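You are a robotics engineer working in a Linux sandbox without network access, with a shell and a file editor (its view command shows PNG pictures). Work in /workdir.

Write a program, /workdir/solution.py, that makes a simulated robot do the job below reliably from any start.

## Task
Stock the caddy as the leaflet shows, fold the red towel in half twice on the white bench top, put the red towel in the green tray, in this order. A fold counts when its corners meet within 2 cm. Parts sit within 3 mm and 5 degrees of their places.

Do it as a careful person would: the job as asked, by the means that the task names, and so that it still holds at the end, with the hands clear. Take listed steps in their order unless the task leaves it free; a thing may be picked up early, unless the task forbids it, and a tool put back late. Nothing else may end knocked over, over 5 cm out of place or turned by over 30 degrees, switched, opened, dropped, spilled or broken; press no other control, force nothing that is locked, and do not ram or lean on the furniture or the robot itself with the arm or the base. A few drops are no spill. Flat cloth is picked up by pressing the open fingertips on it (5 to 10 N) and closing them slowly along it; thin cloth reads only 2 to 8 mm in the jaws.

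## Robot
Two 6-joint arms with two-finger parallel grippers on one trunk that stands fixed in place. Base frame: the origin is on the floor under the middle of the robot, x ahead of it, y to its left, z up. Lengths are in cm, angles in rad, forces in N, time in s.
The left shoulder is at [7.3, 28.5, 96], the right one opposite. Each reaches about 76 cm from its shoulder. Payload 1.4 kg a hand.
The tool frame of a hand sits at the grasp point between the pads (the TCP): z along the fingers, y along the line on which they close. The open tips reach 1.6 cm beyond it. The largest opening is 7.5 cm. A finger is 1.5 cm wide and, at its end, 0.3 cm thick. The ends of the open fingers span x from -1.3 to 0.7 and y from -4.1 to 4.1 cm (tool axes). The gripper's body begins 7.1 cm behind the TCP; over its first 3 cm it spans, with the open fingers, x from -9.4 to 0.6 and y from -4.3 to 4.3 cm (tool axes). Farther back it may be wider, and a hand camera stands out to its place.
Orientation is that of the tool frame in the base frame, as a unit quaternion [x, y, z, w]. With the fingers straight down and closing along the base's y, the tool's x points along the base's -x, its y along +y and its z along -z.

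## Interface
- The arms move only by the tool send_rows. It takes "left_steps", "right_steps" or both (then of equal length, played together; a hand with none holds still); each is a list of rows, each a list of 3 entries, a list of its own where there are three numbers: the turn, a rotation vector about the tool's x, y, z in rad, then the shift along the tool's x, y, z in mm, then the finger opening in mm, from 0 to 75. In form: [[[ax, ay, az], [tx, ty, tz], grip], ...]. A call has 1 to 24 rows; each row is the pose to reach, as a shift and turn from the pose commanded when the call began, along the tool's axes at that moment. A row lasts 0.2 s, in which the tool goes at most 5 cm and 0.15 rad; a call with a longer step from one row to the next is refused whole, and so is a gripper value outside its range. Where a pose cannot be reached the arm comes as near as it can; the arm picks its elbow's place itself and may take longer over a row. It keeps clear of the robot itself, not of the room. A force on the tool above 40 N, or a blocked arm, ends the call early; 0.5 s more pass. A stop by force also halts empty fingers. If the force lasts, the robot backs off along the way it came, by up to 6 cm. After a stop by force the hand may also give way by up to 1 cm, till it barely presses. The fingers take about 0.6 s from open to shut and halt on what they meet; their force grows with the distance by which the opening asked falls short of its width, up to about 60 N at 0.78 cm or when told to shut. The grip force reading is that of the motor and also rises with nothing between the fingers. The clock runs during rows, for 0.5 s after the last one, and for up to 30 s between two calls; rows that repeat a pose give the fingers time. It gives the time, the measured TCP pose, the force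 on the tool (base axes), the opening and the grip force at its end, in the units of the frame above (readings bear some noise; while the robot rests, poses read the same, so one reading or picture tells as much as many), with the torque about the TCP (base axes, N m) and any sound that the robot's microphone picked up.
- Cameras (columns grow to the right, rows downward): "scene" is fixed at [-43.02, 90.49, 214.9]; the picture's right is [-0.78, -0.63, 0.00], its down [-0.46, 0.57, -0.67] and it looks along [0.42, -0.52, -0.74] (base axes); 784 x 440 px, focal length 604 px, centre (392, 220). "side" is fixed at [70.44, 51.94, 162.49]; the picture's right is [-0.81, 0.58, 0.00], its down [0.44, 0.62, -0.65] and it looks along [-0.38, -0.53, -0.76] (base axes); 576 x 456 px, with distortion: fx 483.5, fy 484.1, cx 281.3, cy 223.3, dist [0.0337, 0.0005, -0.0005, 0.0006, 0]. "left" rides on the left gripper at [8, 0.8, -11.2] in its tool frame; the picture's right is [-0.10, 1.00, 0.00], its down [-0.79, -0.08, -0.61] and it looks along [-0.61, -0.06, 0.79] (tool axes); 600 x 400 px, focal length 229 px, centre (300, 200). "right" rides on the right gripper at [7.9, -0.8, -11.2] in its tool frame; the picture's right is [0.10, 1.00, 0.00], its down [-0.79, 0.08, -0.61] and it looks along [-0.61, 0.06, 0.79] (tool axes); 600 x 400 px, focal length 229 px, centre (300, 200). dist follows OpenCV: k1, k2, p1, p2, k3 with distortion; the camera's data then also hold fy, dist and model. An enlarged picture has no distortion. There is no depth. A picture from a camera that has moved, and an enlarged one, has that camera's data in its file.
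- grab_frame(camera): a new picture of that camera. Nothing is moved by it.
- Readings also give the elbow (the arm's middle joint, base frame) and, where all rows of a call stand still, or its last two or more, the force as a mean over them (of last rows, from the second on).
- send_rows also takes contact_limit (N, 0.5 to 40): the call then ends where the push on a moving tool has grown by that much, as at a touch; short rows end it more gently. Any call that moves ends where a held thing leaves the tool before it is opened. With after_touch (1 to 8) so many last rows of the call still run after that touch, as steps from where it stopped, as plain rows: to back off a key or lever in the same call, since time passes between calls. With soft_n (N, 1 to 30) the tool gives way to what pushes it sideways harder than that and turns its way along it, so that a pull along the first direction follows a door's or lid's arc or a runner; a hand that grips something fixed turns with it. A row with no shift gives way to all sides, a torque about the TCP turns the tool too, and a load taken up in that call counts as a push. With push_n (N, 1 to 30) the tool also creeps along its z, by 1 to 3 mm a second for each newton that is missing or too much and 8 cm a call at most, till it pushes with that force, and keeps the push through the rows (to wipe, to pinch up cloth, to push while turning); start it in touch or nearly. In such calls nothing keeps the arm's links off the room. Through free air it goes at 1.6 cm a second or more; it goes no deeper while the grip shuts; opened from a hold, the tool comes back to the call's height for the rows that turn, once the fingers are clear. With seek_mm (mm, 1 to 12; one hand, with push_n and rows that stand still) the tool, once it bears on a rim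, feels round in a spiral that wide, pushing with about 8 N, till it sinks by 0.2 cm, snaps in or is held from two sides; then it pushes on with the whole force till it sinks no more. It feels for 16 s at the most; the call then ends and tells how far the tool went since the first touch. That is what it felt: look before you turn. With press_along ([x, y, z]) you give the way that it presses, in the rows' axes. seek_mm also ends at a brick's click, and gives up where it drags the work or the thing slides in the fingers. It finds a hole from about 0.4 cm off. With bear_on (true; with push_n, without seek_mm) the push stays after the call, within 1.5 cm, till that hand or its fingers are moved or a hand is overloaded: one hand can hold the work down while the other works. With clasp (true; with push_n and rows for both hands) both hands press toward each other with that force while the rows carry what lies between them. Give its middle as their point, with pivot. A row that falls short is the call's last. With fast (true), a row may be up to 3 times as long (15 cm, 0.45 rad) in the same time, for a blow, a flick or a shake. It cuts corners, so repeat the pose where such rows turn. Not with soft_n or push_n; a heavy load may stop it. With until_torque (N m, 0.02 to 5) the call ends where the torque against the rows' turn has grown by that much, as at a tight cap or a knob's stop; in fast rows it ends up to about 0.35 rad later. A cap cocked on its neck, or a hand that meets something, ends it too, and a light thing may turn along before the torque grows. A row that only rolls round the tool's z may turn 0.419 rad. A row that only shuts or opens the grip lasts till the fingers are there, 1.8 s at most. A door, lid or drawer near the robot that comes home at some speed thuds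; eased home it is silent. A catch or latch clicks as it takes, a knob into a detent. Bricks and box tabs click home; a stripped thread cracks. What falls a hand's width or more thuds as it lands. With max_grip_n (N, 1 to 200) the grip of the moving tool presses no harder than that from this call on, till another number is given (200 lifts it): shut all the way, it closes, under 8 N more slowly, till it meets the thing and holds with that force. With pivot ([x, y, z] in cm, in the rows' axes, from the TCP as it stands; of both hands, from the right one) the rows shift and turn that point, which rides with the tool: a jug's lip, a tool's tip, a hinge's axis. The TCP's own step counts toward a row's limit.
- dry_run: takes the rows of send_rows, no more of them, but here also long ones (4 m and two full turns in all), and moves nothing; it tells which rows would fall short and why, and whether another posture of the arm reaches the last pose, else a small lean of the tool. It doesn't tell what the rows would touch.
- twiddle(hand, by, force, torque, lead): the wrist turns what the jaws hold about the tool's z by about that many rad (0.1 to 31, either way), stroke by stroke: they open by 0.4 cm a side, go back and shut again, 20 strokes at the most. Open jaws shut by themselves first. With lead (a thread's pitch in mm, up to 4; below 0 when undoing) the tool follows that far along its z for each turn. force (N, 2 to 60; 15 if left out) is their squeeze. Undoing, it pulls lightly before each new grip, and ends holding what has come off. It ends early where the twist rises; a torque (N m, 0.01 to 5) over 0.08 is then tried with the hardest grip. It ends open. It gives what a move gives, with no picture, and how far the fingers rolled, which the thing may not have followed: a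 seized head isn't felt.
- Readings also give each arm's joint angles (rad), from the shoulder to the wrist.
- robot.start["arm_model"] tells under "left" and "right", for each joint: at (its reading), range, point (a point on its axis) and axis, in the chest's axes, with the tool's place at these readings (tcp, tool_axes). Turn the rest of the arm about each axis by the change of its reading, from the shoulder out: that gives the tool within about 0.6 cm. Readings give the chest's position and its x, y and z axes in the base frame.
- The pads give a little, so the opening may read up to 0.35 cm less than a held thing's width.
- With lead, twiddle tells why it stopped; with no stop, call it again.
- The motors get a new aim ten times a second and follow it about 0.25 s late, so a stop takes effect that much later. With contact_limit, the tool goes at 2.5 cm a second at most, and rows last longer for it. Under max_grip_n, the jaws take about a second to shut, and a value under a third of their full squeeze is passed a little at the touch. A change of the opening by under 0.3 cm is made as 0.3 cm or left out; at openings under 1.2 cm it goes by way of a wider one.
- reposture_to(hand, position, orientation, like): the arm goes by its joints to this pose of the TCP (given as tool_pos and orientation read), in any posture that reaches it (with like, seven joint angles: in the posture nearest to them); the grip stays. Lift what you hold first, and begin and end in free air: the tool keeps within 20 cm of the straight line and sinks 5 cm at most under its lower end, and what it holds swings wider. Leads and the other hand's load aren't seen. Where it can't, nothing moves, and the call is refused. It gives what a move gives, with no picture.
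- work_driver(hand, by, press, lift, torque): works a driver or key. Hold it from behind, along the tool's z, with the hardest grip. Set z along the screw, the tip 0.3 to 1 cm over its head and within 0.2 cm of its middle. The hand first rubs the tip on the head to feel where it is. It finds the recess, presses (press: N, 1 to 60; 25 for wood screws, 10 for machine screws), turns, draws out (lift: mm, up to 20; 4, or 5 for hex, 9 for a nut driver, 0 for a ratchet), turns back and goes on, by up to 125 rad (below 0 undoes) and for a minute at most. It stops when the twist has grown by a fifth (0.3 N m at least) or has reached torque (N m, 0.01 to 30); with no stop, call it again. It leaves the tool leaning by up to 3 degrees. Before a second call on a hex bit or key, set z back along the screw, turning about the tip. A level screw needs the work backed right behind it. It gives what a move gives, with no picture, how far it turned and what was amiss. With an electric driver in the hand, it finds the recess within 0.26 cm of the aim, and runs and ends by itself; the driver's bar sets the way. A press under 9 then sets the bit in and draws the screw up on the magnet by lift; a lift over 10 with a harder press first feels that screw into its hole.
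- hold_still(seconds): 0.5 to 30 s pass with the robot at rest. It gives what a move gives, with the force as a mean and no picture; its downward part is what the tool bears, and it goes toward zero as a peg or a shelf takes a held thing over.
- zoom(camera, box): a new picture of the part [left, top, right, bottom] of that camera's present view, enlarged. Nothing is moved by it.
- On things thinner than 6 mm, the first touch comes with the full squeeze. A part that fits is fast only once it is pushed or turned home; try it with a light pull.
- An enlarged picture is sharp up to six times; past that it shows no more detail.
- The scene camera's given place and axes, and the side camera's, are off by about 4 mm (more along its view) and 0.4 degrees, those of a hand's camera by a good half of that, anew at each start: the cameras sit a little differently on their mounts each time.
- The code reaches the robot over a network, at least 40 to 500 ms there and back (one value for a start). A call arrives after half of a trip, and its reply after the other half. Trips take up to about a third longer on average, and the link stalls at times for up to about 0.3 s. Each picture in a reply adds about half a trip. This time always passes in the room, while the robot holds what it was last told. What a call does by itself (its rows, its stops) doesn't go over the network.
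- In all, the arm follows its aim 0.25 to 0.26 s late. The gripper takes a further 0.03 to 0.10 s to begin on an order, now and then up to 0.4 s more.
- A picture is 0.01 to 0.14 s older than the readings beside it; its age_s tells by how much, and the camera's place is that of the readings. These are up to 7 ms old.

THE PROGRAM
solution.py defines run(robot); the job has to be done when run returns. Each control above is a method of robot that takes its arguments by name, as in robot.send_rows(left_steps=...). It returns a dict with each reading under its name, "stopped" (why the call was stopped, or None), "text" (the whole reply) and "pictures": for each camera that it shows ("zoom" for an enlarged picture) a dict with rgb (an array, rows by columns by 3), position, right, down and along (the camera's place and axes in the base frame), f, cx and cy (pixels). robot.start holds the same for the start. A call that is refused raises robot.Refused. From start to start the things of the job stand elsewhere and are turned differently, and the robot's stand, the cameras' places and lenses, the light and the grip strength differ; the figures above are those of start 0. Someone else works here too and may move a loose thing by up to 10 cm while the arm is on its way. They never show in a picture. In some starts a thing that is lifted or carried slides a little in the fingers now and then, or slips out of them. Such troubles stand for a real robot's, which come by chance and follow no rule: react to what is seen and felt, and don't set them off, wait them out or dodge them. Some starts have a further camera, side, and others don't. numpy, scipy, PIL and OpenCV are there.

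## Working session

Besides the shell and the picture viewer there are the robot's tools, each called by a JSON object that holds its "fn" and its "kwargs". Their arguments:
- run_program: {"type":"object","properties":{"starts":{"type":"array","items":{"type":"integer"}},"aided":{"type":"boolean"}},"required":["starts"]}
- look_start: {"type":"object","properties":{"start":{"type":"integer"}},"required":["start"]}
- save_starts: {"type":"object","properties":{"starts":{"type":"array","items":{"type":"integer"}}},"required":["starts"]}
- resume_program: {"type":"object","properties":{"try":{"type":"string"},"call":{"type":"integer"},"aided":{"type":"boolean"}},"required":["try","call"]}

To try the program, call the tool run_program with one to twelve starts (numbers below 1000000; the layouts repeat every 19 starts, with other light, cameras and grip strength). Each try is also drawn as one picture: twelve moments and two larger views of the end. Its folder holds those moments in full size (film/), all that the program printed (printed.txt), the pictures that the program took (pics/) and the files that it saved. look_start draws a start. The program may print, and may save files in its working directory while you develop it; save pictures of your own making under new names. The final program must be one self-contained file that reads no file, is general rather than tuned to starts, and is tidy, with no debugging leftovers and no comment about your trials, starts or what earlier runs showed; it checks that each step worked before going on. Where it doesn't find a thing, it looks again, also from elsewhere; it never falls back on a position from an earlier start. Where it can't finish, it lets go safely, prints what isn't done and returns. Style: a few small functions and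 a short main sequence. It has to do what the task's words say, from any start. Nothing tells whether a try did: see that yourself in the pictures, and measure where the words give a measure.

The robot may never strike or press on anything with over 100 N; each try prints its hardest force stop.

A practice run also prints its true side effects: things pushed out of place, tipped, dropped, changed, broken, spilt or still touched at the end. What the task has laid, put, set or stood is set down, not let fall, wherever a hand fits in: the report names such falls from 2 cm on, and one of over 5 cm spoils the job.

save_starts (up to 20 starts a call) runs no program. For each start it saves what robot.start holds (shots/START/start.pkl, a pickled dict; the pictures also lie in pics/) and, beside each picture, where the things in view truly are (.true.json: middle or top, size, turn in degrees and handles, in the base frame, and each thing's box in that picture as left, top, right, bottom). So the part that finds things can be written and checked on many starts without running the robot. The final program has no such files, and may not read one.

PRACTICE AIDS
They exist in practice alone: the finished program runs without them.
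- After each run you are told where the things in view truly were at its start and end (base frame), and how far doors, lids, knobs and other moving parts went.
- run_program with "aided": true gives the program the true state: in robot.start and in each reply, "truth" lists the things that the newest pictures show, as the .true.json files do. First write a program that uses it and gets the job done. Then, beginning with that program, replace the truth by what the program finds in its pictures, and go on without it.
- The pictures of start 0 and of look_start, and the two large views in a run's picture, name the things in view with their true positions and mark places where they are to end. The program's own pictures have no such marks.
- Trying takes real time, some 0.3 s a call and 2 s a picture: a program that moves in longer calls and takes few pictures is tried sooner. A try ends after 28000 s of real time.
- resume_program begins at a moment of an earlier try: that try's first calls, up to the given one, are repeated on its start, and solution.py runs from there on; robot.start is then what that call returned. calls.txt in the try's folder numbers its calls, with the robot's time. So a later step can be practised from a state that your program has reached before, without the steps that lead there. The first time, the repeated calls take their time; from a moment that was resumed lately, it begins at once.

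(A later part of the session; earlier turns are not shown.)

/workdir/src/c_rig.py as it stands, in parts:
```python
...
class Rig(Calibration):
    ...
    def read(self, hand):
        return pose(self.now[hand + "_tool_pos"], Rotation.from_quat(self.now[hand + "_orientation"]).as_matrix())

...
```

```bash
cd /workdir/runs; for s in 100 108; do sed -n '/> spread/,/FAIL/p' 017_start$s/log.txt | head -12 | cut -c1-200; done; sed -n '/> fold_strip/,/F2 /p' 017_start108/log.txt | cut -c1-200;  sed -n '/> fold_strip/,/F2 /p' 017_start111/log.txt | cut -c1-200;  sed -n '/> fold_strip/,/FAIL/p' 017_start95/log.txt | cut -c1-200; sed -n '/> fold_strip/,/FAIL/p' 017_start96/log.txt | cut -c1-200; sed -n '/> fold_strip/,/F2 /p' 017_start102/log.txt | cut -c1-200
```

```text
[46 66 p18] > spread
[51 71 p19]   prepinch w 7.5 3.81 32.1 6.4 74.3 | 46.6 6.0 74.3 | 57.6 -0.3 76.7 | 33.4 -13.4 74.3 0.35 79.8 tips [ 34.6 -11.8  80.4]
[51 71 p19]   aim [5] (3, array([0.64, 2.36]))
[64 104 p19]   pinched w 7.5 0.42 32.1 6.4 74.3 | 46.6 6.0 74.3 | 57.6 -1.6 77.1 | 32.8 -13.4 75.3 0.34 79.7 tips [ 33.9 -11.4  75.9]
[66 111 p19]   carried w 7.5 0.39 32.1 6.4 74.3 | 46.6 5.9 74.4 | 57.5 -7.4 74.9 | 33.6 -20.6 80.4 0.34 81.6 tips [ 35.1 -19.6  81.1]
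[70 126 p20]   prepinch w 3.81 0.39 32.1 6.4 74.3 | 46.6 5.9 74.4 | 57.5 -7.4 75.0 | 33.6 -20.6 80.4 0.34 81.6 tips [33.5  6.1 80.6] [ 35.1 -19.6  81.1]
[70 126 p20]   aim [22] (0, array([ 1.25, -0.39]))
[79 160 p20]   pinched w 0.36 0.39 32.3 6.6 77.1 | 46.6 5.9 74.3 | 57.4 -7.4 74.9 | 33.6 -20.6 80.4 0.33 81.6 tips [33.3  6.2 76.2] [ 35.1 -19.6  81.1]
[83 175 p20]   carried w 0.33 0.39 34.7 23.2 106.2 | 38.5 26.1 79.4 | 33.8 -13.3 76.4 | 33.8 -11.2 104.3 0.22 106.2 tips [ 35.6  22.8 105.1] [ 36.  -10.2 104.8]
[90 199 p20] STOP stopped in row 11 (right hand): the held thing left the tool; the commanded pose is now the measured one
[90 199 p20] FAIL spread stopped in row 11 (right hand): the held thing left the tool; the commanded pose is now the measured one
[103 232 p24] > spread
[40 66 p18] > spread
[44 71 p19]   prepinch w 7.5 3.8 34.6 17.7 74.3 | 47.6 12.1 74.4 | 55.3 0.3 77.5 | 27.8 -2.0 74.3 0.37 79.5 tips [29.  -0.8 80.1]
[44 71 p19]   aim [4] (3, array([0.92, 0.85]))
[56 113 p19]   pinched w 7.5 0.46 34.6 17.7 74.3 | 47.6 12.1 74.4 | 54.7 -1.9 77.0 | 27.0 -1.9 76.1 0.36 79.5 tips [28.2 -1.3 76. ]
[58 119 p19]   carried w 7.5 0.46 34.6 17.7 74.3 | 47.6 12.1 74.4 | 53.2 -6.7 74.3 | 25.9 -8.6 81.5 0.41 81.5 tips [27.3 -8.2 81.3]
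[62 140 p20]   prepinch w 3.8 0.46 34.6 17.7 74.3 | 47.6 12.1 74.4 | 53.2 -6.7 74.3 | 25.9 -8.7 81.6 0.41 81.6 tips [34.7 16.4 80.3] [27.2 -8.3 81.3]
[62 140 p20]   aim [22] (0, array([ 0.26, -0.76]))
[70 170 p20]   pinched w 0.44 0.46 34.1 18.0 76.8 | 47.6 12.1 74.4 | 53.2 -6.7 74.3 | 25.9 -8.8 81.4 0.4 81.4 tips [34.6 17.2 76.3] [27.2 -8.3 81.3]
[75 185 p20] STOP stopped in row 16 (right hand): the held thing left the tool; the commanded pose is now the measured one
[75 185 p20] FAIL spread stopped in row 16 (right hand): the held thing left the tool; the commanded pose is now the measured one
[98 243 p22] > spread
[103 248 p23]   prepinch w 7.49 3.79 34.5 23.9 79.6 | 28.9 25.6 74.3 | 35.6 -2.7 74.3 | 32.5 5.9 77.2 0.33 80.1 tips [27.5  9.2 80.2]
[374 1198 p44] > fold_strip
[376 1201 p45]   nip [ 40.24 -11.11] [0.08 1.  ] rel [-4.21  0.37]
[384 1218 p45]   nipped w 7.46 0.89 45.3 30.4 74.8 | 44.6 30.2 74.3 | 44.5 -9.5 74.8 | 45.1 -9.9 75.9 0.49 77.4 tips [40.7 -7.5 74.3]
[389 1237 p45]   carried w 7.46 0.65 46.2 23.5 74.8 | 45.6 23.1 74.3 | 43.4 2.8 104.3 | 43.8 2.4 105.6 0.21 106.4 tips [ 40.2   4.8 103.6]
[393 1250 p45]   carried w 7.46 0.64 49.9 6.8 74.8 | 49.2 6.7 74.3 | 44.6 -17.3 97.9 | 45.0 -17.5 98.9 0.32 100.0 tips [ 41.1 -15.8  97.5]
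[398 1273 p46]   carried w 7.46 0.62 49.9 6.8 74.8 | 49.2 6.7 74.3 | 47.4 0.4 78.4 | 47.4 0.3 79.8 0.26 80.0 tips [44.1  2.4 77.2]
[398 1273 p46]   target [-4.58  0.98] [-0.06 -1.  ]
[400 1281 p46]   carried w 7.46 0.62 50.0 8.5 74.8 | 49.2 8.3 74.3 | 47.8 2.4 77.8 | 47.8 2.4 79.2 0.26 79.5 tips [44.4  4.5 76.5]
[405 1298 p46] <fold_strip w 7.46 3.25 50.0 8.5 74.9 | 49.2 8.3 74.3 | 49.0 6.8 76.4 | 49.4 8.4 76.1 0.26 78.6 tips [45.1 11.3 96.6]
[405 1298 p46] F2 2.0 {'high': 33, 'open': 4.6} (0.6 0.5 0.9) (-0.2 0.3 0.3) (-0.4 -1.2 2.4) (0.0 0.4 2.1) dT [-0.4 -0.8]
[138 330 p28] > fold_strip
[140 332 p29]   nip [ 39.76 -11.03] [0.06 1.  ] rel [-5.17  0.54]
[148 351 p29]   nipped w 7.48 0.72 42.1 30.9 74.3 | 44.8 30.0 74.5 | 44.9 -10.0 75.5 | 43.2 -9.8 74.5 0.49 78.4 tips [40.3 -7.3 74.6]
[155 374 p29]   carried w 7.48 0.44 49.0 10.7 74.3 | 51.4 9.1 74.7 | 44.3 2.4 111.9 | 43.4 2.8 111.0 0.12 113.2 tips [ 40.3   4.5 110.7]
[159 388 p29]   carried w 7.48 0.44 48.4 9.1 74.3 | 51.0 7.6 74.5 | 45.7 -17.0 97.8 | 43.8 -17.9 97.3 0.34 98.9 tips [ 40.8 -15.8  97.3]
[166 424 p30]   carried w 7.48 0.42 48.5 8.9 74.3 | 51.1 7.2 74.5 | 39.6 1.3 78.5 | 36.9 0.9 79.0 0.32 79.1 tips [34.8  3.  77.3]
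[166 424 p30]   target [-14.53   0.17] [-0.36 -0.93]
[167 431 p30]   carried w 7.48 0.44 48.7 8.8 74.3 | 51.2 7.1 74.5 | 40.0 2.3 77.8 | 37.2 2.0 78.4 0.32 78.5 tips [35.3  4.2 76.5]
[173 444 p30] <fold_strip w 7.48 3.2 49.0 8.7 74.3 | 51.5 7.0 74.5 | 40.5 7.1 76.2 | 39.2 4.2 76.8 0.34 78.6 tips [38.1 10.9 96.5]
[173 444 p30] F2 12.6 {'high': 36.5, 'open': 4.6} (4.0 2.0 0.3) (6.5 0.3 0.5) (-4.5 0.3 2.2) (-5.9 -2.6 2.8) dT [-10.41  -2.24]
[154 392 p28] > fold_strip
[157 395 p29]   nip [ 40.36 -20.9 ] [0.06 1.  ] rel [-4.94  0.3 ]
[164 419 p29]   nipped w 7.5 0.73 44.3 20.6 74.3 | 45.0 20.1 75.2 | 45.0 -20.5 75.6 | 43.7 -20.5 74.4 0.48 76.3 tips [ 40.7 -18.1  74.5]
[170 449 p29]   carried w 7.5 0.66 50.8 2.9 74.3 | 51.0 3.7 75.3 | 44.2 -7.2 112.9 | 43.3 -7.3 111.4 0.11 113.4 tips [ 40.5  -5.4 110.8]
[174 470 p29]   carried w 7.5 0.66 51.7 -2.0 74.3 | 52.3 -2.3 75.4 | 45.7 -27.9 98.2 | 44.3 -28.3 97.3 0.33 99.0 tips [ 41.1 -26.5  97.3]
[174 472 p30] FAIL fold_strip the strip does not lie straight
[201 499 p34] > fold_strip
[203 504 p35]   nip [39.88 -5.83] [0.13 0.99] rel [-5.21  0.52]
[211 534 p35]   nipped w 7.48 0.52 44.3 35.1 74.3 | 45.2 35.3 75.8 | 45.4 -4.9 74.8 | 44.3 -4.3 74.3 0.48 76.6 tips [41.1 -1.8 74.8]
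[217 553 p35] FAIL fold_strip the fingers do not hold all layers
[218 557 p37] > fold_strip
[220 560 p38]   nip [39.32 -7.89] [0.1  0.99] rel [-5.08  0.87]
[228 603 p38]   nipped w 7.48 0.78 44.9 32.6 74.3 | 45.8 32.8 75.8 | 44.1 -7.4 74.7 | 43.3 -6.8 74.3 0.48 76.9 tips [40.  -4.2 74.7]
[236 672 p38]   carried w 7.48 0.46 46.3 4.4 74.9 | 48.3 4.6 77.8 | 43.1 6.3 115.8 | 41.8 7.0 114.6 0.09 116.9 tips [ 39.9   9.5 114.7]
[240 705 p38]   carried w 7.48 0.46 45.9 3.7 74.3 | 46.9 3.8 75.8 | 44.9 -12.4 98.7 | 43.5 -12.2 97.7 0.25 99.5 tips [ 40.4 -10.3  97.7]
[240 708 p39] FAIL fold_strip the strip does not lie straight
[436 1335 p52] > fold_strip
[439 1339 p53]   nip [ 40.36 -11.71] [0.04 1.  ] rel [-3.21  0.41]
[448 1357 p53]   nipped w 7.46 0.72 43.5 30.5 74.7 | 43.9 29.6 74.3 | 43.5 -9.7 74.7 | 45.1 -10.2 75.2 0.49 76.8 tips [41.  -8.7 74.7]
[453 1372 p53]   carried w 7.46 0.56 43.0 27.8 74.7 | 43.6 27.0 74.3 | 42.9 4.3 103.5 | 44.2 3.6 104.3 0.27 104.9 tips [ 40.8   4.9 103.3]
[458 1384 p53]   carried w 7.46 0.55 47.9 10.5 74.7 | 48.3 9.6 74.3 | 43.7 -16.5 97.4 | 45.2 -17.0 98.5 0.34 99.1 tips [ 41.2 -16.3  97.6]
[464 1405 p54]   carried w 7.46 0.55 47.9 10.5 74.7 | 48.3 9.6 74.3 | 45.0 4.8 77.9 | 46.6 5.5 79.6 0.27 79.6 tips [42.6  6.1 77.5]
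[464 1405 p54]   target [-5.67  1.26] [ 0.05 -1.  ]
[465 1412 p54]   carried w 7.46 0.56 48.1 12.4 74.7 | 48.4 11.5 74.3 | 45.2 7.2 77.1 | 46.8 7.8 78.9 0.27 78.9 tips [43.   8.6 76.6]
[471 1428 p54] <fold_strip w 7.46 3.19 48.1 12.6 74.7 | 48.4 11.7 74.3 | 46.4 9.9 76.1 | 47.2 11.3 75.8 0.27 78.6 tips [43.1 15.3 96.5]
[471 1428 p54] F2 3.2 {'high': 33, 'open': 3.8} (0.6 1.2 0.7) (0.9 0.3 0.3) (-1.1 -1.5 2.1) (-0.3 -0.1 1.8) dT [-1.45 -1.55]
```

```bash
cd /workdir/runs; sed -n '/^def x_towel/,/^def run/p' 006_start0/solution.py | cut -c1-220 | head -42; for s in 0 11 12 14 15 2 4 7 9; do f=006_start$s/log.txt; [ -f $f ] || f=006_start$s/printed.txt; grep -h "fold1 w" $f | cut -c1-170; done
```

```text
def x_towel(rig,s,var):
    B=apply(rig.off,[*TAB[s]['B'],74]);yc=B[1]-.5;xf=max(B[0]-33.5,24);x0=max(B[0]-33,27)
    Y={'left':-45,'right':45}
    def both(x,z,w,y=None): return {h:fingertips(h,(x,(yc if y is None else y)+SIDE[h]*w/2),z,Y[h]) for h in SIDE}
    def run_(L,speed=11): return rig.move({h:[l[h] for l in L] for h in SIDE},speed)
    C=overview(rig,'start');m=np.array(apply(rig.off,rig.tw['centre']))
    for h,k in (('left',0),('right',3)):
        C=corners(rig);d=unit((m-C[k])[:2]);xy=C[k][:2]+var['in0']*d;sp={h:(xy,clear_yaw(h,xy,np.clip(heading(d),-50,50)))}
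        hover(rig,sp,4.0);report(rig,'over '+h,(h,))
        if s in(18,7,16): dry(rig,h,fingertips(h,xy,0,sp[h][1]))
        ok=pinch(rig,sp,4.0);rig.say('pinch',h,ok,sp[h],tips(rig,h));report(rig,'pinched '+h,(h,))
        if h=='left': rig.move({h:[fingertips(h,(x0+2,max(xy[1]+4,C[3][1]+27)),5,-45)]},10)
    run_([both(x0+5,16,31),both(x0+8,31,33)])
    w=33
    for k in range(7):
        a=norm(tips(rig,'left')-tips(rig,'right'));run_([both(x0+8,31,a+1.4)],5);b=norm(tips(rig,'left')-tips(rig,'right'));C=corners(rig)
        rig.say('  stretch',round(a,2),round(b,2),round(norm(C[0]-C[3]),1),rig.width('left'),rig.width('right'),rig.now['left_ft_force'],rig.now['right_ft_force'])
        if b-a<.7 or b>39: break
    w=b-.3;run_([both(x0+8,31,b-1)],5);report(rig,'hang1',('scene','side'))
    run_([both(xf+30,31,w)]);run_([both(xf+27,26,w),both(xf+15,13.5,w),both(xf+5,3.5,w),both(xf+1.3,1.2,w)]);report(rig,'laid1')
    run_([both(xf+1.3,.5,w)],5);let_go(rig,SIDE);C=overview(rig,'flat1')
    near=C[np.argsort(C[:,0])[:2]];near=near[np.argsort(-near[:,1])];G={}
    for k,h in enumerate(SIDE):
        u=unit((near[1-k]-near[k])[:2]);v=np.array([-u[1],u[0]])*SIDE[h]
        if var['p1']=='diag': iu,iv,op,yaw=1.3,1.3,4.5,heading(u+v)
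        if var['p1']=='hem': iu,iv,op,yaw=1.3,1.3,4.0,heading(u);Y={'left':-90,'right':90}
        xy=near[k][:2]+iu*u+iv*v;G[h]=(xy,clear_yaw(h,xy,yaw))
    hover(rig,G,op);report(rig,'over2',SIDE);ok=pinch(rig,G,op);report(rig,'lift2',('left','right'));w=40-2*iu-.2
    run_([both(x0+6,12,w),both(x0+4,31.5,w),both(x0-3,30.5,w)]);report(rig,'hang2',('scene','side'))
    run_([both(x0+1,26.5,w),both(x0+16,12,w)]);C=report(rig,'half',('scene','side','left','right'))
    def over(d,z):
        C=corners(rig);low=C[[1,2]];low=low[np.argsort(-low[:,1])];u=unit((low[0]-low[1])[:2]);v=np.array([u[1],-u[0]])
        return {h:fingertips(h,low.mean(0)[:2]+SIDE[h]*w/2*u+v*d,z,Y[h]) for h in SIDE}
    run_([over(11,10.5),over(7,7)],8);report(rig,'near',('left','right'))
    run_([over(3.5,4),over(iv,2)],6);report(rig,'above',('left','right'));run_([over(iv,.7)],5);report(rig,'fold1 held',('scene','left','right'))
    let_go(rig,SIDE);C=overview(rig,'fold1');rig.say('F1',norm(C[0]-C[1]).round(1),norm(C[2]-C[3]).round(1))
    L=C[np.argsort(-C[:,1])[:2]].mean(0)[:2];R=C[np.argsort(C[:,1])[:2]].mean(0)[:2];u=unit(L-R);v=np.array([u[1],-u[0]])
    al,ins,op,yaw={'F1':(7,1.6,5.5,heading(v)),'F2':(4,1.6,5.5,heading(v)),'F3':(7,1.3,7,heading(-u)),'F4':(1.6,1.6,5,heading(v-u))}[var['f2']]
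    p=L+al*v-ins*u;yaw=clear_yaw('left',p,yaw);sp={'left':(p,yaw)};hover(rig,sp,op);report(rig,'over3',('left',));pinch(rig,sp,op);report(rig,'lift3',('left','scene'))
    q=R+al*v+ins*u;mid=(p+q)/2;r=norm(p-q)/2
    def arc(a):
        xy=mid+u*r*np.cos(a);T=fingertips('left',(30,20),0,yaw);tip=np.r_[xy,75.2+.8*r*np.sin(a)]
[254 779 p81] fold1 w 7.49 7.49 [[39.3, 18.0, 76.6], [38.9, 18.4, 74.5], [28.8, -20.4, 74.3], [29.4, -19.2, 75.4]] 0.53 77.7 tips
[472 1150 p118] fold1 w 7.52 7.44 [[29.3, 20.6, 76.6], [30.1, 21.0, 74.3], [22.4, -18.8, 74.7], [23.7, -18.3, 74.9]] 0.46 78.4 tips
[254 855 p83] fold1 w 7.5 7.49 [[47.8, 28.7, 76.1], [47.3, 28.0, 74.3], [41.2, -9.9, 74.3], [41.5, -11.2, 75.0]] 0.51 77.6 tips
[246 718 p83] fold1 w 7.49 7.46 [[30.6, 26.9, 76.7], [29.9, 26.8, 74.3], [33.7, -12.3, 74.4], [32.1, -12.5, 74.4]] 0.41 77.5 tips
[246 791 p86] fold1 w 7.49 7.49 [[42.1, 17.9, 76.6], [41.8, 17.8, 74.3], [34.6, -21.5, 74.3], [35.2, -21.1, 75.4]] 0.53 76.6 tips
[313 888 p83] fold1 w 7.46 7.46 [[46.8, 34.8, 75.9], [45.9, 35.3, 74.3], [36.6, -4.2, 74.6], [35.7, -4.1, 75.2]] 0.48 77.2 tips
[462 1103 p125] fold1 w 7.47 7.47 [[34.6, 20.9, 75.9], [33.7, 21.2, 74.5], [32.3, -18.7, 74.3], [33.5, -17.7, 75.0]] 0.55 75.9 tips
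[754 1726 p151] fold1 w 7.49 7.47 [[34.1, 28.3, 76.7], [33.6, 28.0, 74.3], [33.8, -12.0, 74.3], [34.8, -12.3, 75.2]] 0.5 77.0 tips
[248 727 p80] fold1 w 7.46 7.5 [[38.7, 27.2, 77.0], [38.7, 27.4, 74.3], [36.8, -13.1, 74.3], [37.6, -13.2, 75.3]] 0.51 77.0 tips
```

```bash
cd /workdir/runs; for s in 113 96 100 104 112 102; do echo == $s; sed -n '/> fold_strip/,/F2 /p' 016_start$s/log.txt | grep -v drag | tail -7| cut -d']' -f2- | cut -c1-170; done; sed -n '/^def fold_open/,/^def take_end/p' ../dev/src_015/j_towel.py | grep -n "way\|lean\|lift"
```

```text
== 113
   nipped w 7.5 0.9 45.7 30.0 75.1 | 45.2 29.9 74.3 | 44.4 -8.2 74.9 | 44.6 -8.5 76.0 0.47 77.4 tips [40.6 -5.9 74.4]
   carried w 7.5 0.76 46.9 9.9 75.1 | 46.4 9.8 74.3 | 44.2 -17.8 96.2 | 44.3 -18.1 97.5 0.33 97.9 tips [ 40.4 -16.2  95.7]
   carried w 7.5 0.73 46.9 9.7 75.1 | 46.4 9.6 74.3 | 45.3 2.7 79.3 | 45.2 2.6 80.4 0.26 80.7 tips [41.9  4.7 77.7]
   target [-5.09  0.39] [ 0.06 -1.  ]
   carried w 7.5 0.73 46.8 9.9 75.1 | 46.4 9.8 74.3 | 44.9 4.0 78.2 | 44.8 3.9 79.4 0.25 79.7 tips [41.4  6.1 76.5]
 <fold_strip w 7.5 3.21 46.8 10.0 74.9 | 46.3 9.8 74.3 | 45.7 8.9 76.6 | 46.1 10.6 76.0 0.26 78.7 tips [41.8 12.5 96.7]
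 F2 1.8 {'slack': 1.5, 'lean': 2} (0.6 0.2 0.9) (0.1 -0.0 0.3) (-0.6 -0.9 2.6) (-0.1 0.8 2.0) dT [-0.7  -0.15]
== 96
   nipped w 7.48 0.86 44.8 35.0 74.3 | 45.7 35.1 75.1 | 44.6 -3.6 75.8 | 42.9 -3.5 75.0 0.47 77.0 tips [40.5 -0.4 74.6]
   carried w 7.48 0.44 45.6 15.2 74.3 | 46.4 15.3 75.1 | 44.9 -12.7 96.9 | 42.7 -13.4 95.8 0.35 97.4 tips [ 40.5 -10.8  95.8]
   carried w 7.48 0.44 45.6 15.2 74.3 | 46.4 15.3 75.1 | 44.3 7.8 80.0 | 41.1 7.0 78.1 0.27 80.2 tips [40.5 10.5 77.5]
   target [-5.4   0.74] [-0.02 -1.  ]
   carried w 7.48 0.44 46.0 15.9 74.3 | 46.9 16.0 75.1 | 44.6 9.0 79.3 | 41.4 8.3 77.8 0.27 79.8 tips [41.  11.9 76.9]
 <fold_strip w 7.48 3.24 46.3 15.8 74.3 | 47.1 15.9 75.1 | 46.2 15.3 76.0 | 45.1 13.2 77.0 0.27 77.9 tips [41.7 18.7 96.5]
 F2 3.4 {'slack': 1.5} (0.1 0.8 0.3) (0.9 0.9 1.1) (0.0 0.3 2.0) (-1.1 -1.9 3.0) dT [-1.05 -1.6 ]
== 100
   nipped w 7.47 0.69 44.6 30.0 74.3 | 45.1 29.8 75.3 | 44.0 -9.3 75.7 | 43.1 -8.8 74.9 0.48 76.3 tips [39.7 -6.5 74.4]
   carried w 7.47 0.69 45.1 9.9 74.3 | 45.7 9.7 75.3 | 44.2 -18.6 96.5 | 43.1 -18.2 95.7 0.35 97.2 tips [ 39.8 -16.6  95.7]
   carried w 7.47 0.66 45.1 9.9 74.3 | 45.7 9.7 75.3 | 44.2 3.1 80.2 | 43.4 3.1 78.9 0.26 80.3 tips [40.   5.3 77.6]
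   target [-5.45  0.5 ] [ 0.02 -1.  ]
   carried w 7.47 0.69 45.1 10.0 74.3 | 45.7 9.8 75.3 | 44.7 4.0 79.2 | 43.8 4.0 77.8 0.26 79.8 tips [40.5  6.  76.6]
 <fold_strip w 7.47 3.18 45.1 10.0 74.3 | 45.7 9.8 75.2 | 45.9 10.3 76.1 | 44.8 8.7 76.4 0.26 78.0 tips [40.7 13.  96.5]
 F2 1.9 {'slack': 2.2, 'lean': 0} (-0.3 0.3 0.3) (0.3 0.1 1.2) (0.5 0.6 2.1) (-0.6 -1.0 2.4) dT [-0.05 -0.4 ]
== 104
   nipped w 7.49 0.78 47.7 29.9 74.3 | 48.2 29.6 75.4 | 47.8 -9.3 76.4 | 46.4 -9.2 74.9 0.48 77.2 tips [43.2 -7.7 74.5]
   carried w 7.49 0.7 49.1 9.5 74.3 | 49.7 9.2 75.4 | 47.6 -16.8 97.8 | 46.2 -17.3 96.2 0.33 98.3 tips [ 43.1 -16.4  95.6]
   carried w 7.49 0.68 49.1 9.5 74.3 | 49.7 9.2 75.4 | 47.7 3.5 81.3 | 46.7 3.0 79.5 0.26 81.5 tips [44.   4.5 77.9]
   target [-5.64  0.35] [ 0.04 -1.  ]
   carried w 7.49 0.68 49.1 10.3 74.3 | 49.7 10.0 75.4 | 47.8 5.2 79.8 | 46.8 4.8 78.0 0.26 80.3 tips [44.1  6.4 76.4]
 <fold_strip w 7.49 3.17 49.1 10.3 74.3 | 49.7 10.1 75.1 | 49.0 11.0 76.2 | 48.1 9.2 76.5 0.26 78.5 tips [44.7 13.2 96.7]
 F2 2.0 {'open': 4.6} (0.1 0.1 0.3) (0.7 -0.1 1.1) (0.0 0.8 2.2) (-0.9 -0.9 2.5) dT [-0.85 -0.1 ]
== 112
   nipped w 7.45 0.83 45.9 25.7 74.4 | 43.8 25.3 75.3 | 43.6 -11.7 75.8 | 44.5 -13.2 75.3 0.48 77.2 tips [ 40.6 -10.4  74.6]
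   carried w 7.45 0.76 47.9 5.8 74.4 | 45.8 5.3 75.3 | 43.2 -21.8 97.0 | 43.5 -24.0 95.0 0.35 97.4 tips [ 40.4 -21.3  95.8]
   carried w 7.45 0.68 47.9 5.8 74.4 | 45.8 5.3 75.3 | 44.9 -0.3 78.7 | 43.9 -3.2 78.5 0.28 81.7 tips [42.2  0.5 77.7]
   target [-3.81  0.22] [ 0.05 -1.  ]
   carried w 7.45 0.68 47.9 5.9 74.4 | 45.8 5.5 75.2 | 45.1 0.7 77.7 | 44.0 -2.2 77.5 0.27 78.8 tips [42.4  1.6 76.7]
 <fold_strip w 7.45 3.17 47.9 5.9 74.4 | 45.8 5.5 75.2 | 45.5 4.3 76.4 | 47.2 3.1 76.2 0.28 77.8 tips [42.5  8.3 96.5]
 F2 2.9 {'slack': 1.5} (1.3 1.2 0.4) (-0.8 0.8 1.2) (-1.1 -0.4 2.4) (0.6 -1.6 2.2) dT [-0.5 -2. ]
== 102
   nipped w 7.47 0.65 43.8 30.6 74.3 | 44.4 29.4 75.3 | 43.8 -8.2 75.2 | 43.8 -9.5 74.7 0.48 76.6 tips [40.1 -6.7 74.7]
   carried w 7.47 0.62 45.7 12.5 74.3 | 46.2 11.4 75.3 | 43.3 -16.8 95.9 | 42.6 -18.9 94.7 0.36 97.2 tips [ 39.8 -16.   95.3]
   carried w 7.47 0.62 45.7 12.5 74.3 | 46.2 11.4 75.3 | 42.9 5.5 79.1 | 42.2 3.7 79.0 0.27 80.1 tips [39.6  7.2 77.7]
   target [-6.48  0.92] [ 0.01 -1.  ]
   carried w 7.47 0.62 45.9 13.0 74.3 | 46.4 11.8 75.3 | 43.0 6.5 78.1 | 42.3 4.9 78.3 0.28 79.0 tips [39.7  8.2 76.6]
 <fold_strip w 7.47 3.21 45.9 13.0 74.3 | 46.4 11.8 75.3 | 43.2 11.9 76.4 | 44.9 9.4 76.6 0.28 77.6 tips [40.4 14.7 96.9]
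 F2 3.6 {'slack': 2.2, 'lean': 0} (0.8 1.4 0.3) (1.3 0.2 1.3) (-1.9 0.4 2.4) (-0.2 -2.1 2.6) dT [-2.09 -1.66]
2:    """The first fold: lift the towel by its middle line, so that the halves hang even, and lay it down with the crease near."""
11:    carry(rig, [abreast(x, y, lift, width, 90) for lift in (8, 17)], 8)
12:    way = [(20, 16, 0), (17, 12, 0), (10, 8, 0.3), (5.5, 4.7, 0.7), (2.5, 3.2, 1), (0, 1.6, 1)]
13:    carry(rig, [abreast(end + ahead, y, lift, width, 90, lean * LEAN[0]) for ahead, lift, lean in way], 9)
18:def take_end(rig, hand, cloth, level, lean, opening, least):
```

```bash
cd /workdir/dev; cat > q20.py <<'EOF'
import glob,re,sys,numpy as np
np.set_printoptions(precision=1,suppress=True,linewidth=200)
num=lambda s:[float(v) for v in re.findall(r'-?\d+\.?\d*',s)]
def parse(l):
    p=l.split(' w ')[1].split('tips');v=num(p[0]);return v[:2],np.array(v[2:14]).reshape(4,3),np.array(num(p[1])).reshape(-1,3)
for f in sorted(sum([glob.glob(f'/workdir/runs/{r}_start*/log.txt') for r in sys.argv[1].split(',')],[])):
    L=open(f).read().split('\n')
    for i,l in enumerate(L):
        if '<fold_open' in l:
            k=max(j for j in range(i) if '> fold_open' in L[j]);B=L[k:i+1]
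            _,C0,t0=parse([x for x in B if 'prepinch' in x][0]);w,C1,t1=parse([x for x in B if ' pinched' in x][0]);_,C2,_=parse(l)
            out=[]
            for h,s in enumerate((1,-1)):
                ids=np.argsort(-s*C0[:,1])[:2];n,fa=ids[np.argsort(C0[ids,0])]
                u=(C0[fa]-C0[n])[:2];ln=np.linalg.norm(u);u/=ln
                d=lambda C,t:(C[fa,:2]-t[:2])@u-(t[:2]-C[n,:2])@u
                out.append('len %.1f z %.1f %.1f pre %5.1f pin %5.1f l %.1f w %.2f -> %5.1f %4.1f'%(ln,C0[n,2]-74,C0[fa,2]-74,d(C0,t0[h]),d(C1,t1[h]),(C1[fa]-C1[n])[:2]@u,w[h],*(C2[fa]-C2[n])[:2]))
            print(f.split('/')[-2].replace('start',''),' | '.join(out))
EOF
python3 q20.py 014,015,016,017
```

```text
014_59 len 28.2 z -2.1 0.7 pre   2.0 pin   1.0 l 26.2 w 0.38 ->   0.7  0.0 | len 27.2 z -2.0 0.3 pre   4.2 pin   0.3 l 25.7 w 0.38 ->   1.2  0.2
014_60 len 25.5 z 0.3 0.3 pre   5.2 pin   2.0 l 25.2 w 0.39 ->   1.6 -0.4 | len 29.6 z 0.3 0.3 pre  -0.6 pin   0.1 l 25.9 w 0.38 ->   0.8 -0.2
014_63 len 28.0 z 0.5 0.7 pre   1.1 pin   0.4 l 25.5 w 0.38 ->   1.2 -0.3 | len 28.8 z 0.4 0.3 pre   0.3 pin   0.3 l 25.6 w 0.35 ->   1.3  0.1
014_69 len 28.9 z 0.7 0.9 pre   0.3 pin   1.2 l 26.2 w 0.36 ->   0.8 -0.2 | len 28.3 z 0.3 0.3 pre   2.8 pin   0.0 l 25.9 w 0.36 ->   1.2  0.4
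014_71 len 28.8 z 2.1 0.6 pre   1.8 pin   0.6 l 25.3 w 0.44 ->   0.7 -0.5 | len 28.8 z 0.3 0.3 pre   1.8 pin   1.1 l 25.4 w 0.36 ->   1.4 -0.1
015_62 len 27.2 z 1.7 0.6 pre   0.9 pin   0.5 l 25.4 w 0.38 ->   0.9 -0.4 | len 29.0 z 0.6 0.3 pre  -0.5 pin   0.7 l 25.5 w 0.38 ->   0.8 -0.2
015_68 len 25.1 z 0.3 0.6 pre   3.0 pin   0.7 l 24.8 w 0.38 ->   1.6 -0.8 | len 29.0 z 0.6 0.3 pre   0.5 pin   1.0 l 25.3 w 0.38 ->   0.7 -0.3
015_70 len 29.0 z 0.9 0.7 pre   0.2 pin   1.5 l 25.3 w 0.35 ->   1.0 -0.4 | len 29.0 z 0.5 0.3 pre   0.2 pin   0.7 l 25.7 w 0.37 ->   0.8 -0.1
015_83 len 24.5 z 0.3 0.7 pre   3.3 pin  -0.1 l 24.8 w 0.35 ->   1.8 -0.6 | len 29.5 z 0.9 0.3 pre  -0.4 pin   0.0 l 25.9 w 0.38 ->   0.9 -0.6
016_100 len 28.9 z 0.8 0.7 pre  -0.5 pin  -0.2 l 25.6 w 0.39 ->   0.5 -0.2 | len 29.7 z 0.5 0.3 pre  -0.9 pin   0.4 l 25.9 w 0.39 ->   1.2 -0.2
016_102 len 28.9 z 0.5 0.7 pre  -1.5 pin  -1.2 l 25.9 w 0.38 ->   0.5 -1.2 | len 29.5 z 0.8 0.3 pre  -1.1 pin  -2.1 l 25.5 w 0.36 ->  -1.8 -1.0
016_104 len 28.9 z 0.8 0.8 pre  -0.1 pin   0.7 l 26.1 w 0.42 ->   0.6 -0.3 | len 29.2 z 0.3 0.3 pre   0.0 pin   0.2 l 26.2 w 0.34 ->   1.1  0.0
016_105 len 29.6 z 0.4 0.5 pre  -0.0 pin   2.3 l 25.5 w 0.36 ->   1.4  0.1 | len 29.0 z 0.6 0.3 pre  -0.3 pin   0.5 l 25.5 w 0.36 ->   0.9  0.0
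016_111 len 29.5 z 0.4 0.3 pre  -0.9 pin  -1.4 l 25.5 w 0.40 ->   0.7 -0.5 | len 29.2 z 1.1 0.7 pre  -1.6 pin  -2.3 l 25.5 w 0.38 ->  -2.0 -0.7
016_112 len 29.3 z 0.9 0.6 pre  -1.6 pin  -2.8 l 26.1 w 0.36 ->  -2.1 -0.4 | len 29.3 z 0.5 0.3 pre  -1.1 pin  -2.2 l 25.9 w 0.36 ->  -2.2 -0.3
016_113 len 29.6 z 0.8 0.5 pre   0.3 pin   1.7 l 25.7 w 0.44 ->   0.5  0.1 | len 29.3 z 0.5 0.3 pre  -0.4 pin   0.2 l 25.6 w 0.38 ->   0.5  0.3
016_95 len 29.6 z 0.4 0.3 pre  -0.7 pin   0.0 l 26.4 w 0.42 ->   0.4  0.1 | len 28.8 z 1.1 0.7 pre  -1.5 pin  -0.6 l 25.9 w 0.35 ->   0.3  0.3
016_96 len 29.0 z 0.6 0.5 pre  -0.5 pin   0.8 l 26.0 w 0.36 ->   0.9  0.1 | len 29.1 z 0.3 0.3 pre  -0.4 pin  -0.1 l 26.2 w 0.36 ->   1.0 -0.1
016_97 len 29.2 z 0.7 0.8 pre   0.9 pin  -0.8 l 24.9 w 0.39 ->  -1.3  0.1 | len 29.3 z 0.7 0.3 pre   0.6 pin   0.1 l 25.9 w 0.45 ->   0.6  0.6
017_102 len 29.1 z 1.3 0.3 pre   0.2 pin  -1.9 l 24.5 w 0.36 ->  -0.4  1.0 | len 29.1 z 0.9 0.3 pre  -0.0 pin   1.5 l 25.2 w 0.36 ->   1.7  1.2
017_108 len 29.4 z 0.7 0.3 pre   0.6 pin   0.7 l 25.9 w 0.37 ->   0.7  0.2 | len 29.2 z 0.9 0.3 pre  -0.2 pin   1.3 l 25.6 w 0.38 ->   0.9  0.3
017_111 len 28.9 z 0.6 0.6 pre   0.3 pin   0.4 l 25.0 w 0.38 ->   2.7 -0.9 | len 29.3 z 1.0 0.3 pre   0.2 pin   0.1 l 25.2 w 0.40 ->   0.9 -0.8
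017_95 len 28.9 z 1.0 0.6 pre   0.6 pin   0.2 l 25.9 w 0.37 ->   0.6 -0.5 | len 29.3 z 0.4 0.3 pre  -0.3 pin   0.2 l 25.8 w 0.37 ->   0.8 -0.1
017_96 len 29.1 z 0.5 1.2 pre  -0.0 pin   0.6 l 24.9 w 0.36 ->   0.9  0.3 | len 28.7 z 0.6 0.3 pre  -0.3 pin   0.7 l 25.6 w 0.36 ->   1.2  0.0
017_97 len 29.1 z 0.9 0.7 pre   1.3 pin   1.0 l 25.8 w 0.39 ->   0.7 -0.3 | len 29.0 z 0.3 0.3 pre   0.9 pin   0.5 l 26.1 w 0.45 ->   0.9  0.0
```

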